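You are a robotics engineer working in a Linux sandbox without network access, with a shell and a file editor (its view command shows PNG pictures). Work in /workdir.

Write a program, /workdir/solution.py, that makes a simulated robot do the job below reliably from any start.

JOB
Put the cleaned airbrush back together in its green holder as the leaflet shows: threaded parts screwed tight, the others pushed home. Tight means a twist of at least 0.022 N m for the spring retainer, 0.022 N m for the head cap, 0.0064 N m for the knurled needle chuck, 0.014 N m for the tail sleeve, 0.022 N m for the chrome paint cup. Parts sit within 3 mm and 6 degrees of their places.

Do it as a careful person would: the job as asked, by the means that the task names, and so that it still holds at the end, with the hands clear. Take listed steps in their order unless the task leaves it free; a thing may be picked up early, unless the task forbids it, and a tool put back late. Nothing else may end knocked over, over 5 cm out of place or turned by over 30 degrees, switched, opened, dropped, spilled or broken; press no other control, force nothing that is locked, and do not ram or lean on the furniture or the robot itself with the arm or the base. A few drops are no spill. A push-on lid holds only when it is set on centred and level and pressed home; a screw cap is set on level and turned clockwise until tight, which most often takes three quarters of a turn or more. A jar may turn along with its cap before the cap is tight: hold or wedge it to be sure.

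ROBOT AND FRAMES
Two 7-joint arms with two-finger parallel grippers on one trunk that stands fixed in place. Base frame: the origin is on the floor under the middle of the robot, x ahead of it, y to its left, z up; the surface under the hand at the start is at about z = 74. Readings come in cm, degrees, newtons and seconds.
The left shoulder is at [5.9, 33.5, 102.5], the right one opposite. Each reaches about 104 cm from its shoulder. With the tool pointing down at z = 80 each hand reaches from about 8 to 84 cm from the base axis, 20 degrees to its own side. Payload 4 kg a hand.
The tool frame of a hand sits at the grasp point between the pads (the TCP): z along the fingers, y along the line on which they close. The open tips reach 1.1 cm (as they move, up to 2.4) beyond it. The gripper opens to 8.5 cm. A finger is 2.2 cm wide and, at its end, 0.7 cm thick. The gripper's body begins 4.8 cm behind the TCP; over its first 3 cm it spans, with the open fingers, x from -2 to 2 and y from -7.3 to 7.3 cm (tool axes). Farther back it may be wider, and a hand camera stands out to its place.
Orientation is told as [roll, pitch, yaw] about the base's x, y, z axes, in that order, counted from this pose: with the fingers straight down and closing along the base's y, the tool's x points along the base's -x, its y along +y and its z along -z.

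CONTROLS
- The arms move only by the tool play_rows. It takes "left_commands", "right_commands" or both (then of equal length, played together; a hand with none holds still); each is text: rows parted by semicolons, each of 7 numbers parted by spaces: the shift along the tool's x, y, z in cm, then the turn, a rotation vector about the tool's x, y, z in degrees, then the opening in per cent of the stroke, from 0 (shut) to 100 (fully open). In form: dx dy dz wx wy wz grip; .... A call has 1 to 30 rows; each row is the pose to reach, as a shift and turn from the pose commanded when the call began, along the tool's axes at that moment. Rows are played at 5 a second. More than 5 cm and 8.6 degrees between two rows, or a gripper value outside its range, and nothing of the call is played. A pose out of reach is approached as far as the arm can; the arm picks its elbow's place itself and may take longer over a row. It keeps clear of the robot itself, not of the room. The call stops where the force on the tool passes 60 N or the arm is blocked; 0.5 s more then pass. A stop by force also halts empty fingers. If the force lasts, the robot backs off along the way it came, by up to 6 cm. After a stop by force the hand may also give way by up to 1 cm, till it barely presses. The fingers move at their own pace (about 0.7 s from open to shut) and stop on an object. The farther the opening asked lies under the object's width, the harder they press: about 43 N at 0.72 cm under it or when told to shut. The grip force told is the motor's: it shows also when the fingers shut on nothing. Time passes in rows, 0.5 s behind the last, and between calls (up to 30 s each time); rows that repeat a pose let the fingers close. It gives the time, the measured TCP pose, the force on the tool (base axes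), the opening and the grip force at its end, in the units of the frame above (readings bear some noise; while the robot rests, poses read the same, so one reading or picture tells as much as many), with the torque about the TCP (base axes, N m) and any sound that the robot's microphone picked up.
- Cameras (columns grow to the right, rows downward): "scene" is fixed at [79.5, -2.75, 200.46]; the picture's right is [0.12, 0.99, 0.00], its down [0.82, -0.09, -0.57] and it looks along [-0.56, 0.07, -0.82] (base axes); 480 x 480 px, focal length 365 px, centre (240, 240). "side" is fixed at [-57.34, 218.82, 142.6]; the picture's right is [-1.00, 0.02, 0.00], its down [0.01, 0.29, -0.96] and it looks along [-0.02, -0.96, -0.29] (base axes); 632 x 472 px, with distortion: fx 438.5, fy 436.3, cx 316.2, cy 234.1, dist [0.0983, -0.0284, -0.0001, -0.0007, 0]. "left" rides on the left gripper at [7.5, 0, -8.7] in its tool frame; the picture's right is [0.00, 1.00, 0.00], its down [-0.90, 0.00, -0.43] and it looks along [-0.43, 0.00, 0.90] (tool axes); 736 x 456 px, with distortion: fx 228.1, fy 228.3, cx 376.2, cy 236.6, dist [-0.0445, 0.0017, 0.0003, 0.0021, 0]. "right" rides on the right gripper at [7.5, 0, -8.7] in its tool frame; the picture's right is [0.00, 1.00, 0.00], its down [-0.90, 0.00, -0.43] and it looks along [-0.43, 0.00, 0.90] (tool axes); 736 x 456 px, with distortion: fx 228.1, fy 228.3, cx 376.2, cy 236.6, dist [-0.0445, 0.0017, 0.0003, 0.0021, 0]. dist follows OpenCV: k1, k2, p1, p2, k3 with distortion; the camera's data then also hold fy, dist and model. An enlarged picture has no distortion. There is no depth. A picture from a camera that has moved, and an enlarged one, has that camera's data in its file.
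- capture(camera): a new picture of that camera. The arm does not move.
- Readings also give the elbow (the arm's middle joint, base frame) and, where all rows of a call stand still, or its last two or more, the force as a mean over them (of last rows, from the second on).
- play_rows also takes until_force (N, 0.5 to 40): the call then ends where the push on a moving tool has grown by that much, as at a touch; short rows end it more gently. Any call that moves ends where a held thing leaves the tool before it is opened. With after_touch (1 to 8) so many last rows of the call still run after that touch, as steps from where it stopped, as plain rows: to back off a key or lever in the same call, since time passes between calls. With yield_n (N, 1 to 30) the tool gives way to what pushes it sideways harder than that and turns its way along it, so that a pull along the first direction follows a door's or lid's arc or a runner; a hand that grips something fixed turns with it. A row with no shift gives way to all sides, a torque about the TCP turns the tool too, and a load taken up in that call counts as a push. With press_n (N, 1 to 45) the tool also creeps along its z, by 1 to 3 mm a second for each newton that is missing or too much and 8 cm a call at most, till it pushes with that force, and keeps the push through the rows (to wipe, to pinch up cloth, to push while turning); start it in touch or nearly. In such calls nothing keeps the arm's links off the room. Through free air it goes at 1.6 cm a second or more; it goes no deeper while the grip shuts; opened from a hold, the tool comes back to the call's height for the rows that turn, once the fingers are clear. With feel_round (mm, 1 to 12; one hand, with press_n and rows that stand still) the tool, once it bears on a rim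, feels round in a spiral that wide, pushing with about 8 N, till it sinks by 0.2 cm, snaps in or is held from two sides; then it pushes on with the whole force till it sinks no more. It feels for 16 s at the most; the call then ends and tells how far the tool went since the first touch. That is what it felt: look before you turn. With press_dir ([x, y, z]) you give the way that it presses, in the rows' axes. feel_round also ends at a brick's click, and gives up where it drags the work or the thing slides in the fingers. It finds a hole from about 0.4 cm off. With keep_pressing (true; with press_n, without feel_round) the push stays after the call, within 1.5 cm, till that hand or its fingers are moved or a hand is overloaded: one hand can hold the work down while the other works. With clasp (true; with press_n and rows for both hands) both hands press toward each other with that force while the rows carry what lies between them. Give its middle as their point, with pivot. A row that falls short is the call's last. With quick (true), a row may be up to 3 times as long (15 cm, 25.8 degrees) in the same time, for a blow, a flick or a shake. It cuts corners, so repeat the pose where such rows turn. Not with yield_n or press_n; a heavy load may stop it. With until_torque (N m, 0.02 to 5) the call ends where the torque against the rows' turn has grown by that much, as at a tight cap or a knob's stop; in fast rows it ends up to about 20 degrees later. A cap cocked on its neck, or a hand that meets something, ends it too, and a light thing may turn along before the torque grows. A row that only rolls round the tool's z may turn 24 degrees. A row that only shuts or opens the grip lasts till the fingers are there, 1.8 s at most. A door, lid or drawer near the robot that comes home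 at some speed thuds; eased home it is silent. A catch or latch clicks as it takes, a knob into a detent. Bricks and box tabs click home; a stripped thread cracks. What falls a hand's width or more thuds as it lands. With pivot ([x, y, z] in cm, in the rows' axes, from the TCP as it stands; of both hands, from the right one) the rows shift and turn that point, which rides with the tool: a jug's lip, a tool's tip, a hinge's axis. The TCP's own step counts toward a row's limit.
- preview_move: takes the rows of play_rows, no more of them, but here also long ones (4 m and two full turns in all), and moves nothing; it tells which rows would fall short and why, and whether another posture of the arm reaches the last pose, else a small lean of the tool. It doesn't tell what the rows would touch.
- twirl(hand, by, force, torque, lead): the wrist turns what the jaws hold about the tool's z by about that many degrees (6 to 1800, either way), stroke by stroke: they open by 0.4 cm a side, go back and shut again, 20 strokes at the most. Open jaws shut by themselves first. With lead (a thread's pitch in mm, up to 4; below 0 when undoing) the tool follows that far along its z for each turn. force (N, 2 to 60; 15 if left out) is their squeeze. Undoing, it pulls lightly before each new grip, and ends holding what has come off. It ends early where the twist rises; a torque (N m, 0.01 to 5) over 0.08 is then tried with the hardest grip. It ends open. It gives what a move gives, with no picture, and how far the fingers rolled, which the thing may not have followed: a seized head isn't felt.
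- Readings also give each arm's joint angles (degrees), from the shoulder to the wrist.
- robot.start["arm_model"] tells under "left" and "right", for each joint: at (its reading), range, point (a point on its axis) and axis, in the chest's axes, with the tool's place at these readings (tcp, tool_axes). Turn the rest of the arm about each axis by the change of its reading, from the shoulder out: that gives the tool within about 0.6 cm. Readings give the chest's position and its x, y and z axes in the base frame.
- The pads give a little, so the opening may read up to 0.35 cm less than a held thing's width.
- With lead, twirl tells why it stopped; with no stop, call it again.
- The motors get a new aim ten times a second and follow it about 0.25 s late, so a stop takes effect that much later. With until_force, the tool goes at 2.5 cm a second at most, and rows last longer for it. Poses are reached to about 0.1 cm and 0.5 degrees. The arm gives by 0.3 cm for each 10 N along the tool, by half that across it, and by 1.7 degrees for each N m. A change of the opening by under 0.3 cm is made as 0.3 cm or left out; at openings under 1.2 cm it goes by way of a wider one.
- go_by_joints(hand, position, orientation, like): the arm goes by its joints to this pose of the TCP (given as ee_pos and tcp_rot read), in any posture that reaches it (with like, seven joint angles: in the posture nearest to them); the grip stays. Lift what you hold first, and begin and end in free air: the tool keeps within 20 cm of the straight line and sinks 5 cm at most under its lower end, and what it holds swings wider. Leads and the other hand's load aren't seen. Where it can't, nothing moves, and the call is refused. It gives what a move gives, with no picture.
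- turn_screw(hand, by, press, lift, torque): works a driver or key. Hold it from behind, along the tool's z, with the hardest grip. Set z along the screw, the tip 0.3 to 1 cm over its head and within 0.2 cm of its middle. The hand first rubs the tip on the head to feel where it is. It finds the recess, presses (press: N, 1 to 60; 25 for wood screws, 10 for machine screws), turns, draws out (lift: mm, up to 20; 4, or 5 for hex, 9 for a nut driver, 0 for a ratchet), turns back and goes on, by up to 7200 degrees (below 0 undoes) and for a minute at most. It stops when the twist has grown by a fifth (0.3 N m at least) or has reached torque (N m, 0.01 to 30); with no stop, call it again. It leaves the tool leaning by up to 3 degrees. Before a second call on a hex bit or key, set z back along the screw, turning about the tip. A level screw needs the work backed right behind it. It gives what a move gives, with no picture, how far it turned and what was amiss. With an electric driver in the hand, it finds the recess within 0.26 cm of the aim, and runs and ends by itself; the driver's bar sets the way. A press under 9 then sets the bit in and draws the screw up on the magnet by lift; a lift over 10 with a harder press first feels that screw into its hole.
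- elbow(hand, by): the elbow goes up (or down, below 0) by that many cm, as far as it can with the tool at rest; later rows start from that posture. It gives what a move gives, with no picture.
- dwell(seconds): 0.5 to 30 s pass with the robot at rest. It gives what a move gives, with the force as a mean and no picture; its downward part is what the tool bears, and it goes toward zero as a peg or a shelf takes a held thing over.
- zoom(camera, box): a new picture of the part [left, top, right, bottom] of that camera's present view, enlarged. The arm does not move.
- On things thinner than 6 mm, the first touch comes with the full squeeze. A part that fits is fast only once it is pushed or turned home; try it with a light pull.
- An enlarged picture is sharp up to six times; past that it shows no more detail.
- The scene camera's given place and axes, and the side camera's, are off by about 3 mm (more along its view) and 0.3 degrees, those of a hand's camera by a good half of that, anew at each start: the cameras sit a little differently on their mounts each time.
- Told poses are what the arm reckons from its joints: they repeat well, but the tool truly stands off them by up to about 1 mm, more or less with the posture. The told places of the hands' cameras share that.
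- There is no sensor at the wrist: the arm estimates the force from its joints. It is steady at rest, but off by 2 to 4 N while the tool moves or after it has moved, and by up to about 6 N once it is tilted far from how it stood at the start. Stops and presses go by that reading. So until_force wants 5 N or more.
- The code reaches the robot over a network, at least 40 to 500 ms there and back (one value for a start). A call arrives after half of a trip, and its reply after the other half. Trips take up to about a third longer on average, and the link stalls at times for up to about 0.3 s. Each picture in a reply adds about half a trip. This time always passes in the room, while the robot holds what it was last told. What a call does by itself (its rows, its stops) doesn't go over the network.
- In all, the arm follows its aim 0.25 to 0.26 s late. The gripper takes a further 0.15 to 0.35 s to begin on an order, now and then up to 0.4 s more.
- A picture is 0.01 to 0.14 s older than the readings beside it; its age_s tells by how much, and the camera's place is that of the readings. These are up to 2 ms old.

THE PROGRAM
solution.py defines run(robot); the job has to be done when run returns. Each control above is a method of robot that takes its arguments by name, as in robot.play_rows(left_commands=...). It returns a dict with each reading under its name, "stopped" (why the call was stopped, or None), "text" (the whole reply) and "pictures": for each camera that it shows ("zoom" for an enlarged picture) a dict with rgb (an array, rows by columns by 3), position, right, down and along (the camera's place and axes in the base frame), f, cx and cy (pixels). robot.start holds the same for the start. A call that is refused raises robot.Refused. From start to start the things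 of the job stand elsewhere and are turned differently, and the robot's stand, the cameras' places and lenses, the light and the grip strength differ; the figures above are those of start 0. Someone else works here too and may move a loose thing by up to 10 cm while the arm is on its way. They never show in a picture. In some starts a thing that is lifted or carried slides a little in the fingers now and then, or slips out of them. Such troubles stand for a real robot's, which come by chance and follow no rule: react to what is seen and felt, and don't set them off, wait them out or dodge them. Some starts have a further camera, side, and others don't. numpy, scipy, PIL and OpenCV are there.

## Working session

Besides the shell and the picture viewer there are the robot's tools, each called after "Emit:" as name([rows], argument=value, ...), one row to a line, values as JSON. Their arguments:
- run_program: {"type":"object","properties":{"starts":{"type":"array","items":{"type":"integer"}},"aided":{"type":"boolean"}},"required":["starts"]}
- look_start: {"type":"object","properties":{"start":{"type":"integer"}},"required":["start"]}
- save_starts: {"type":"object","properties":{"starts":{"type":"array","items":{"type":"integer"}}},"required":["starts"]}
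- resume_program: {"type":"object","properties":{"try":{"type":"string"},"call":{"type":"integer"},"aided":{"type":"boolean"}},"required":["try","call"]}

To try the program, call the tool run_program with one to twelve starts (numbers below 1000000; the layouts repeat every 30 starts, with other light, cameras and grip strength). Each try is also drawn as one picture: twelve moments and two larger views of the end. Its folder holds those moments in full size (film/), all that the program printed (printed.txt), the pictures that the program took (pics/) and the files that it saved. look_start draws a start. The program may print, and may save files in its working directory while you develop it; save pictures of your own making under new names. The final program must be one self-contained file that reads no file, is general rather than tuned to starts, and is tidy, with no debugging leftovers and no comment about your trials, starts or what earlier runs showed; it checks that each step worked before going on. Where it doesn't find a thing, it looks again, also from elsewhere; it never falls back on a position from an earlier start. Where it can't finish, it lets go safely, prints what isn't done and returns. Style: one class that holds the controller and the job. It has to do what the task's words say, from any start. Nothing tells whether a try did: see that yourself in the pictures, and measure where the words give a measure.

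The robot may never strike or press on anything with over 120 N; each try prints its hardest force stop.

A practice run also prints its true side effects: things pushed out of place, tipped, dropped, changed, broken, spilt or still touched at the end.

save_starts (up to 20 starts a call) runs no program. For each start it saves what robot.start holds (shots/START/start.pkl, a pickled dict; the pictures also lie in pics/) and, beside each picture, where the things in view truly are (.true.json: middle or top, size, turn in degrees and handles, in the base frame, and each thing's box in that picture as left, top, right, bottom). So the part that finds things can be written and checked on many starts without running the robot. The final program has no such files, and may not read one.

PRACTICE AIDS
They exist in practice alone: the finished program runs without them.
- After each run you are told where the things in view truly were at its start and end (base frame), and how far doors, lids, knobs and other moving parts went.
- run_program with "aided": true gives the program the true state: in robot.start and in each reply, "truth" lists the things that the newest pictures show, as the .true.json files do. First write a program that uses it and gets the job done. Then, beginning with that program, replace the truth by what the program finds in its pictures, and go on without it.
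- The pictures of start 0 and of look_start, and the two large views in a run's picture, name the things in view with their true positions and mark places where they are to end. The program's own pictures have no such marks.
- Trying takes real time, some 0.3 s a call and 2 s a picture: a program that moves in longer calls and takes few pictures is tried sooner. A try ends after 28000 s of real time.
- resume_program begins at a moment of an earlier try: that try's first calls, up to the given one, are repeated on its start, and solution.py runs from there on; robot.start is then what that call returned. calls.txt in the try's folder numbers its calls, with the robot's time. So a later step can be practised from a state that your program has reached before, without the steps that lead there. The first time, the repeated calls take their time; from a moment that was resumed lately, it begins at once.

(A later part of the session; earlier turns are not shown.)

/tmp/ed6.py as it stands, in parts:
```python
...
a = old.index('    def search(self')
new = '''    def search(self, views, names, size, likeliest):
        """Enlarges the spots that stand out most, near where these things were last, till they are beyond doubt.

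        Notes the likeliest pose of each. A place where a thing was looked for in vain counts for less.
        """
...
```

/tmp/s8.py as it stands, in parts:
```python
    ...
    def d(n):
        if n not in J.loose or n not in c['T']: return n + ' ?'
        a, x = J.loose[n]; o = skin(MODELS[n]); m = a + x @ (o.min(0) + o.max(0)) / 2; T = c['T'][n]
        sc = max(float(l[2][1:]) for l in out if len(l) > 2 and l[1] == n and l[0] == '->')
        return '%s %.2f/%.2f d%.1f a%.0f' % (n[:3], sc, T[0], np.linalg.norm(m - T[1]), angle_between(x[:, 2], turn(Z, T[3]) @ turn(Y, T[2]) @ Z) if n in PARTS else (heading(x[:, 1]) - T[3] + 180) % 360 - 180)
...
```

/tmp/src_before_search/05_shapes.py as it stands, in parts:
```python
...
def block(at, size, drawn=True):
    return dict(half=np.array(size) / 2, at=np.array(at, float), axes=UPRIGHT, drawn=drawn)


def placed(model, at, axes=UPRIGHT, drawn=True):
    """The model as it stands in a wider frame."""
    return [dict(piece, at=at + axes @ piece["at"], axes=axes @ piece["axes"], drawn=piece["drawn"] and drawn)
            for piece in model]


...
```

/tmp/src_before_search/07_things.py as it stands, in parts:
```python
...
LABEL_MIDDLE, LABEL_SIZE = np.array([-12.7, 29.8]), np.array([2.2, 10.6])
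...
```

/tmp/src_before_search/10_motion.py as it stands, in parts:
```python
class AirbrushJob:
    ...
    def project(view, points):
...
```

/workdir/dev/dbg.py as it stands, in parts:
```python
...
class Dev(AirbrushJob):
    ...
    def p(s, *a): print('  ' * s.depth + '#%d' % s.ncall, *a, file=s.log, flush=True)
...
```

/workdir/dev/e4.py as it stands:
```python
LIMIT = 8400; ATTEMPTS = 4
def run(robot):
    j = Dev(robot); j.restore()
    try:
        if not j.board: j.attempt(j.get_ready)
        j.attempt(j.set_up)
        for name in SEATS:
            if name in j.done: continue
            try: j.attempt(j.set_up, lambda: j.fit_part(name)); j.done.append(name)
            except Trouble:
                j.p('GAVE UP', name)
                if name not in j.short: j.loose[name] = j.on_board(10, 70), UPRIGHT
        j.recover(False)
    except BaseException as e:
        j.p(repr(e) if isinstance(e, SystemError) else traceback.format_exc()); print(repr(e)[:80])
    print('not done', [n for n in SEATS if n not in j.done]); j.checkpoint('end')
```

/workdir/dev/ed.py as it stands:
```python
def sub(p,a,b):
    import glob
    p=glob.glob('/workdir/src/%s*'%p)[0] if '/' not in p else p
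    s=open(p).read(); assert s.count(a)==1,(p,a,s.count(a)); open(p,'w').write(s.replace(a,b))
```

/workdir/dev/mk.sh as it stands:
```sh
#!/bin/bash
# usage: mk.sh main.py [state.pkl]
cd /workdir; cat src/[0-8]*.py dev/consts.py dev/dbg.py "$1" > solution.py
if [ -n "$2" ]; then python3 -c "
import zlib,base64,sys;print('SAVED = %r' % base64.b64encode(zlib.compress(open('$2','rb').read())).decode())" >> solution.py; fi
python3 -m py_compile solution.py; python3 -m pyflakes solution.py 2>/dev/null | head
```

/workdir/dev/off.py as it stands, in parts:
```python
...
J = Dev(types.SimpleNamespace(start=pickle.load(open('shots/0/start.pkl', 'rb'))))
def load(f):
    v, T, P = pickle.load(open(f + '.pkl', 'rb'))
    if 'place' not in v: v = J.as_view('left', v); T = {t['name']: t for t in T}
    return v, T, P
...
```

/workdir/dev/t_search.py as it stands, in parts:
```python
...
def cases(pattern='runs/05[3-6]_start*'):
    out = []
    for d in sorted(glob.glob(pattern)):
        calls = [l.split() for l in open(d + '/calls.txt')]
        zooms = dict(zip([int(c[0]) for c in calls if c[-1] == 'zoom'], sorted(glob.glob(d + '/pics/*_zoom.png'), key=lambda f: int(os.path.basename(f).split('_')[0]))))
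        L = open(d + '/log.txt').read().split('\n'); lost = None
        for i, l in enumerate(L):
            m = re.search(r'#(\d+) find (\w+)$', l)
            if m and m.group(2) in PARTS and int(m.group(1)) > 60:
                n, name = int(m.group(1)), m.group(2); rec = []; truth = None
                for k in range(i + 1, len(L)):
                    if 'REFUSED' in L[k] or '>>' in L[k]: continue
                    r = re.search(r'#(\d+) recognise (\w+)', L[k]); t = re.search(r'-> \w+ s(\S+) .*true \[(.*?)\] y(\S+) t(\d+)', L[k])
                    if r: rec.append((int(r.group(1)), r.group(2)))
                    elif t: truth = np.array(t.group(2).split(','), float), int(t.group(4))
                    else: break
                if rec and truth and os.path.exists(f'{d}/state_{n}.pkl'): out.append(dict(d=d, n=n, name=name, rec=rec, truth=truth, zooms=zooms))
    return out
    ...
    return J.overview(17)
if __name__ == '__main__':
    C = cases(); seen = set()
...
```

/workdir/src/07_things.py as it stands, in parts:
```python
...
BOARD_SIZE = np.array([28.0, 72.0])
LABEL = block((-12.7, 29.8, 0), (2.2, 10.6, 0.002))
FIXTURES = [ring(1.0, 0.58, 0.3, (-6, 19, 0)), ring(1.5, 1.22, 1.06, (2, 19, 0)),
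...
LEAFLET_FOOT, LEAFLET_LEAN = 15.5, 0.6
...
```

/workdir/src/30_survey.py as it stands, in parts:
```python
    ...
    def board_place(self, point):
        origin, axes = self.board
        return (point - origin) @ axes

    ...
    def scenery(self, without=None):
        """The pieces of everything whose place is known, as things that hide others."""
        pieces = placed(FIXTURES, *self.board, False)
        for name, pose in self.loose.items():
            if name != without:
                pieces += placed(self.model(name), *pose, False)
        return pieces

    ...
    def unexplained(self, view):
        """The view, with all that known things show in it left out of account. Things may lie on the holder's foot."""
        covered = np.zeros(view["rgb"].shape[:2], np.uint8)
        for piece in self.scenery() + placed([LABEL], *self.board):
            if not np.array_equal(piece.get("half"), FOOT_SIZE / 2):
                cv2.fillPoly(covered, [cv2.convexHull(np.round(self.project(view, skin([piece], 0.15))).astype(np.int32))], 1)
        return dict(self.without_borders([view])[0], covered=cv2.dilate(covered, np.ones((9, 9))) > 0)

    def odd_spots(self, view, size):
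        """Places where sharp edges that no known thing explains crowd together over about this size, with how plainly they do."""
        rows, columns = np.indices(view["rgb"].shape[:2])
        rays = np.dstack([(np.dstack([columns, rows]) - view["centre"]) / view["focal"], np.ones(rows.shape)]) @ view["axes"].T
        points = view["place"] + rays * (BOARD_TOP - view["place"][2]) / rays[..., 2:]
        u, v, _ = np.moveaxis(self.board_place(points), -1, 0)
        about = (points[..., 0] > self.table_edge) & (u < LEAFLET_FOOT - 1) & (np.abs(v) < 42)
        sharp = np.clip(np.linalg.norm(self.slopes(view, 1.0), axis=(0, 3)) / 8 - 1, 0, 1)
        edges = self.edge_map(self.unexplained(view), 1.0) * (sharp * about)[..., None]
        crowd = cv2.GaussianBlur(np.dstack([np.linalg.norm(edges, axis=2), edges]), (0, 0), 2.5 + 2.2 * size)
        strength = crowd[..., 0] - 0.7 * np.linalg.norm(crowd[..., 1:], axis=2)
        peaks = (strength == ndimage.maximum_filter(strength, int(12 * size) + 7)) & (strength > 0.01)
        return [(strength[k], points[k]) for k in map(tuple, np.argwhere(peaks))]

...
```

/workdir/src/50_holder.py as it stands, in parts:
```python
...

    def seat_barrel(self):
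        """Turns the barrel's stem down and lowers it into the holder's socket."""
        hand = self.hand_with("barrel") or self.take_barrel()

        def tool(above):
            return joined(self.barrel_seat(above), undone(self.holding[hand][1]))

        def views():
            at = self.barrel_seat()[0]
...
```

```bash
cd /workdir; sed -i "s/len(l) > 2 and l\[1\] == n and l\[0\] == '->'/l[0] == '->' and l[1] == n/" /tmp/s8.py
export OMP_NUM_THREADS=1 OPENBLAS_NUM_THREADS=1; (timeout 550 python3 /tmp/s8.py 0 23 > /tmp/o0.txt 2>&1 &  timeout 550 python3 /tmp/s8.py 1 23 > /tmp/o1.txt 2>&1; wait); cat /tmp/o0.txt /tmp/o1.txt | cut -c1-170
```

```text
056_start7 | hol 0.69/0.69 d0.0 a0 | bar 0.54/0.55 d0.4 a1 | cup 0.73/0.78 d0.0 a0 | lid 0.85/0.85 d0.0 a0 | 5 | 16s
056_start4 | hol 0.74/0.76 d0.3 a-0 | bar 0.54/0.56 d0.1 a0 | cup 0.49/0.63 d0.1 a3 | lid 0.70/0.73 d0.0 a14 | 9 | 19s
056_start2 | hol 0.71/0.72 d0.5 a0 | bar 0.53/0.54 d0.2 a1 | cup 0.64/0.62 d0.0 a0 | lid 0.81/0.67 d0.8 a9 | 5 | 16s
056_start16 | hol 0.74/0.75 d0.0 a-0 | bar 0.48/0.56 d0.3 a0 | cup 0.62/0.49 d0.3 a19 | lid 0.84/0.68 d0.2 a11 | 6 | 18s
056_start12 | hol 0.72/0.74 d0.4 a-0 | bar 0.56/0.54 d0.4 a-0 | cup 0.74/0.56 d16.4 a136 | lid 0.86/0.89 d0.4 a1 | 5 | 18s
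056_start1 | hol 0.71/0.75 d0.3 a0 | bar 0.53/0.56 d0.2 a1 | cup 0.55/0.54 d0.0 a0 | lid 0.82/0.86 d0.4 a1 | 5 | 17s
054_start5 | hol 0.73/0.72 d0.0 a-0 | bar 0.56/0.57 d0.3 a0 | cup 0.74/0.70 d0.0 a0 | lid 0.77/0.82 d0.0 a0 | 5 | 16s
054_start3 | hol 0.74/0.74 d0.1 a0 | bar 0.56/0.56 d0.0 a0 | cup 0.73/0.73 d0.0 a0 | lid 0.59/0.68 d0.0 a1 | 4 | 11s
054_start16 | hol 0.73/0.74 d0.0 a0 | bar 0.56/0.56 d0.1 a0 | cup 0.56/0.47 d0.0 a0 | lid 0.84/0.88 d0.5 a0 | 5 | 15s
054_start12 | hol 0.73/0.74 d0.2 a-0 | bar 0.57/0.56 d0.1 a-0 | cup 0.75/0.46 d0.6 a17 | lid 0.86/0.89 d0.1 a1 | 5 | 16s
054_start1 | hol 0.72/0.74 d0.1 a-0 | bar 0.57/0.58 d0.2 a0 | cup 0.55/0.56 d0.0 a0 | lid 0.82/0.85 d0.1 a1 | 5 | 18s
053_start7 | hol 0.70/0.69 d0.0 a0 | bar 0.53/0.54 d0.3 a1 | cup 0.73/0.78 d0.0 a0 | lid 0.86/0.85 d0.0 a0 | 5 | 17s
056_start5 | hol 0.62/0.67 d0.1 a0 | bar 0.58/0.60 d0.5 a0 | cup 0.70/0.48 d0.4 a5 | lid 0.77/0.81 d0.0 a0 | 5 | 17s
056_start3 | hol 0.74/0.74 d0.1 a0 | bar 0.49/0.56 d0.0 a-1 | cup 0.71/0.72 d0.0 a0 | lid 0.67/0.66 d0.0 a0 | 4 | 12s
056_start18 | hol 0.71/0.71 d0.0 a0 | bar 0.55/0.58 d0.1 a1 | cup 0.64/0.50 d0.6 a17 | lid 0.84/0.89 d9.8 a1 | 5 | 15s
056_start13 | hol 0.73/0.73 d0.0 a0 | bar 0.56/0.57 d0.2 a0 | cup 0.76/0.73 d0.2 a0 | lid 0.86/0.89 d0.2 a1 | 5 | 16s
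056_start10 | hol 0.70/0.70 d0.0 a0 | bar 0.55/0.56 d0.3 a1 | cup 0.74/0.73 d0.0 a0 | lid 0.81/0.78 d0.2 a2 | 5 | 17s
not to be found: lid
056_start0 | hol 0.68/0.70 d0.0 a-0 | bar 0.55/0.57 d0.1 a1 | cup 0.52/0.52 d0.0 a1 | lid ? | 24 | 64s
054_start4 | hol 0.74/0.76 d0.1 a0 | bar 0.54/0.58 d0.2 a-0 | cup 0.54/0.65 d0.0 a1 | lid 0.67/0.73 d0.3 a32 | 4 | 12s
054_start18 | hol 0.70/0.70 d0.0 a-0 | bar 0.55/0.55 d0.5 a1 | cup 0.67/0.66 d0.2 a6 | lid 0.84/0.88 d0.5 a1 | 5 | 16s
054_start13 | hol 0.73/0.73 d0.0 a0 | bar 0.56/0.56 d0.2 a1 | cup 0.79/0.73 d0.2 a1 | lid 0.86/0.90 d0.2 a1 | 5 | 17s
054_start10 | hol 0.72/0.72 d0.2 a0 | bar 0.54/0.57 d0.3 a1 | cup 0.73/0.73 d0.0 a0 | lid 0.66/0.76 d0.0 a24 | 4 | 12s
not to be found: cup
054_start0 | hol 0.70/0.70 d0.1 a-0 | bar 0.56/0.55 d0.3 a1 | cup ? | lid 0.46/0.79 d29.8 a132 | 24 | 57s
```

```bash
cd /workdir; cat > /tmp/s9.py <<'EOF'
exec(open('/workdir/dev/t_search.py').read().split("if __name__")[0])
ims = []
for c in pickle.load(open('/tmp/first.pkl', 'rb')):
    if not c['d'].endswith('start0'): continue
    J.__dict__.update(c['state']); J.width = lambda h: 2.0
    print(c['d'], {k: (round(v[0], 2), J.board_place(v[1]).round(1).tolist(), v[2]) for k, v in c['T'].items() if k in ('cup', 'lid')})
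    L = open(c['d'] + '/log.txt').read(); print(*[l.strip()[:110] for l in L[:L.index('seat_barrel')].split('\n') if '-> cup' in l or '-> lid' in l][:5], sep='\n')
    row = []
    for v in c['views']:
        S = sorted(J.odd_spots(v, 3.5), key=lambda s: -s[0])[:8]; im = v['rgb'][:, :, ::-1].copy()
        for s in S: p = J.project(v, s[1]).astype(int); cv2.circle(im, tuple(map(int, p)), 14, (0, 0, 255), 1); cv2.putText(im, '%.2f' % s[0], (int(p[0]) + 12, int(p[1]) + 20), 0, .4, (0, 255, 255))
        row.append(im)
    ims.append(np.hstack(row))
cv2.imwrite('v/a.png', ims[0])
EOF
python3 /tmp/s9.py
```

```text
runs/056_start0 {'lid': (0.79, [-11.6, 26.6, 0.9], 0.9), 'cup': (0.52, [-15.0, -2.0, 0.5], 93.9)}
#28 -> lid s0.40 [26.22 -9.24 75.04] t132.4 h273.8 true [30.4, 20.1, 75.8] y-154 t0
#30 -> cup s0.52 [26.91 -8.46 75.42] t93.9 h187.1 true [27.1, -8.5, 75.4] y-174 t94
#32 -> lid s0.79 [30.34 20.11 75.8 ] t0.9 h145.0 true [30.4, 20.1, 75.8] y-154 t0
#34 -> cup s0.31 [32.18 -8.46 76.32] t96.2 h2.0 true [27.1, -8.5, 75.4] y-174 t94
#36 -> cup s0.18 [47.34 -8.64 76.6 ] t7.2 h200.5 true [27.1, -8.5, 75.4] y-174 t94
runs/054_start0 {'cup': (0.51, [-1.3, -2.3, 1.1], 90.8), 'lid': (0.79, [-11.6, 26.7, 0.9], 0.7)}
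#28 -> cup s0.41 [26.56 -9.27 75.12] t75.7 h177.4 true [27.1, -8.5, 75.4] y-174 t94
#30 -> cup s0.50 [26.88 -8.37 75.42] t93.6 h187.2 true [27.1, -8.5, 75.4] y-174 t94
#32 -> lid s0.79 [30.3 20.2 75.8] t0.7 h147.9 true [30.4, 20.1, 75.8] y-154 t0
#34 -> cup s0.33 [32.33 -8.11 76.32] t90.5 h359.7 true [27.1, -8.5, 75.4] y-174 t94
#36 -> cup s0.51 [40.63 -8.81 76.02] t90.8 h278.0 true [27.1, -8.5, 75.4] y-174 t94
```

View /workdir/v/a.png

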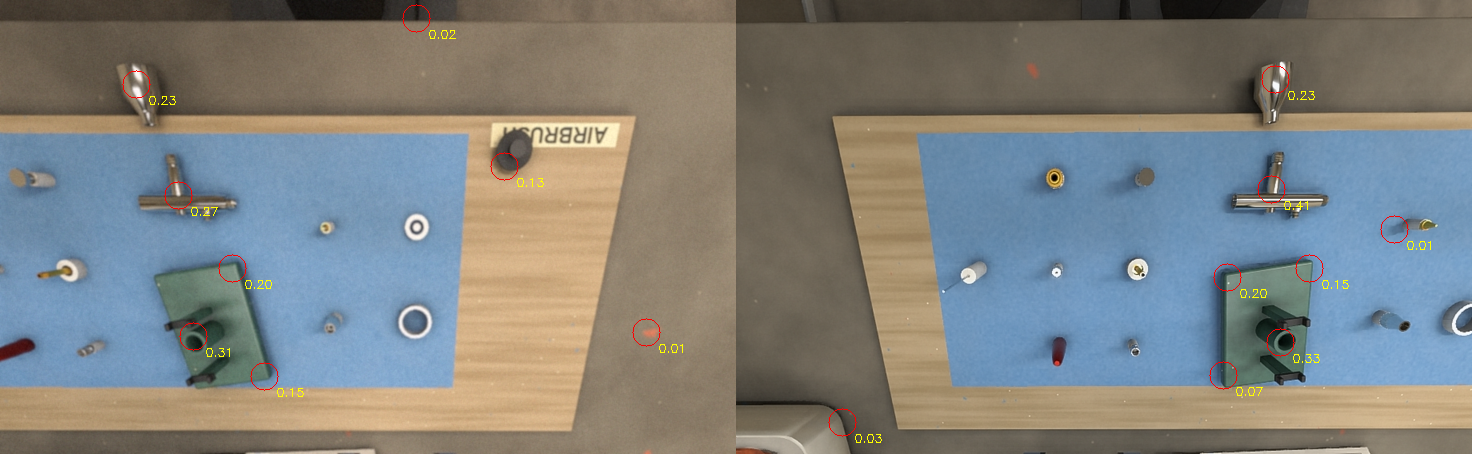

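```bash
cd /workdir; cat > /tmp/ed10.py <<'EOF'
exec(open('dev/ed.py').read())
sub('30_', '''        for piece in self.scenery() + placed([LABEL], *self.board):
''', '''        for piece in self.scenery():
''')
sub('30_', '''        u, v, _ = np.moveaxis(self.board_place(points), -1, 0)
        about = (points[..., 0] > self.table_edge) & (u < LEAFLET_FOOT - 1) & (np.abs(v) < 42)
''', '''        places = self.board_place(points)[..., :2]
        about = (points[..., 0] > self.table_edge) & (places[..., 0] < LEAFLET_FOOT - 1) & (np.abs(places[..., 1]) < 42)
        about &= np.any(np.abs(places - LABEL_MIDDLE) > LABEL_SIZE / 2, axis=-1)
''')
sub('07_', '''LABEL = block((-12.7, 29.8, 0), (2.2, 10.6, 0.002))''', '''LABEL_MIDDLE, LABEL_SIZE = np.array([-12.7, 29.8]), np.array([2.6, 11.0])''')
EOF
python3 /tmp/ed10.py; export OMP_NUM_THREADS=1 OPENBLAS_NUM_THREADS=1; (python3 /tmp/s8.py 11 12 > /tmp/o0.txt 2>&1 & python3 /tmp/s8.py 21 22 > /tmp/o1.txt 2>&1; wait); cat /tmp/o0.txt /tmp/o1.txt | cut -c1-170; dev/mk.sh dev/e4.py; df -h /workdir | tail -1; du -sh runs
```

```text
056_start0 | hol 0.68/0.70 d0.1 a-0 | bar 0.55/0.57 d0.1 a1 | cup 0.52/0.52 d0.0 a1 | lid 0.80/0.79 d0.0 a0 | 10 | 25s
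054_start0 | hol 0.70/0.70 d0.1 a-0 | bar 0.56/0.55 d0.3 a1 | cup 0.35/0.51 d14.2 a174 | lid 0.80/0.79 d0.0 a0 | 24 | 47s
/dev/vda        252G  5.6G   76G   7% /
4.0G	runs
```

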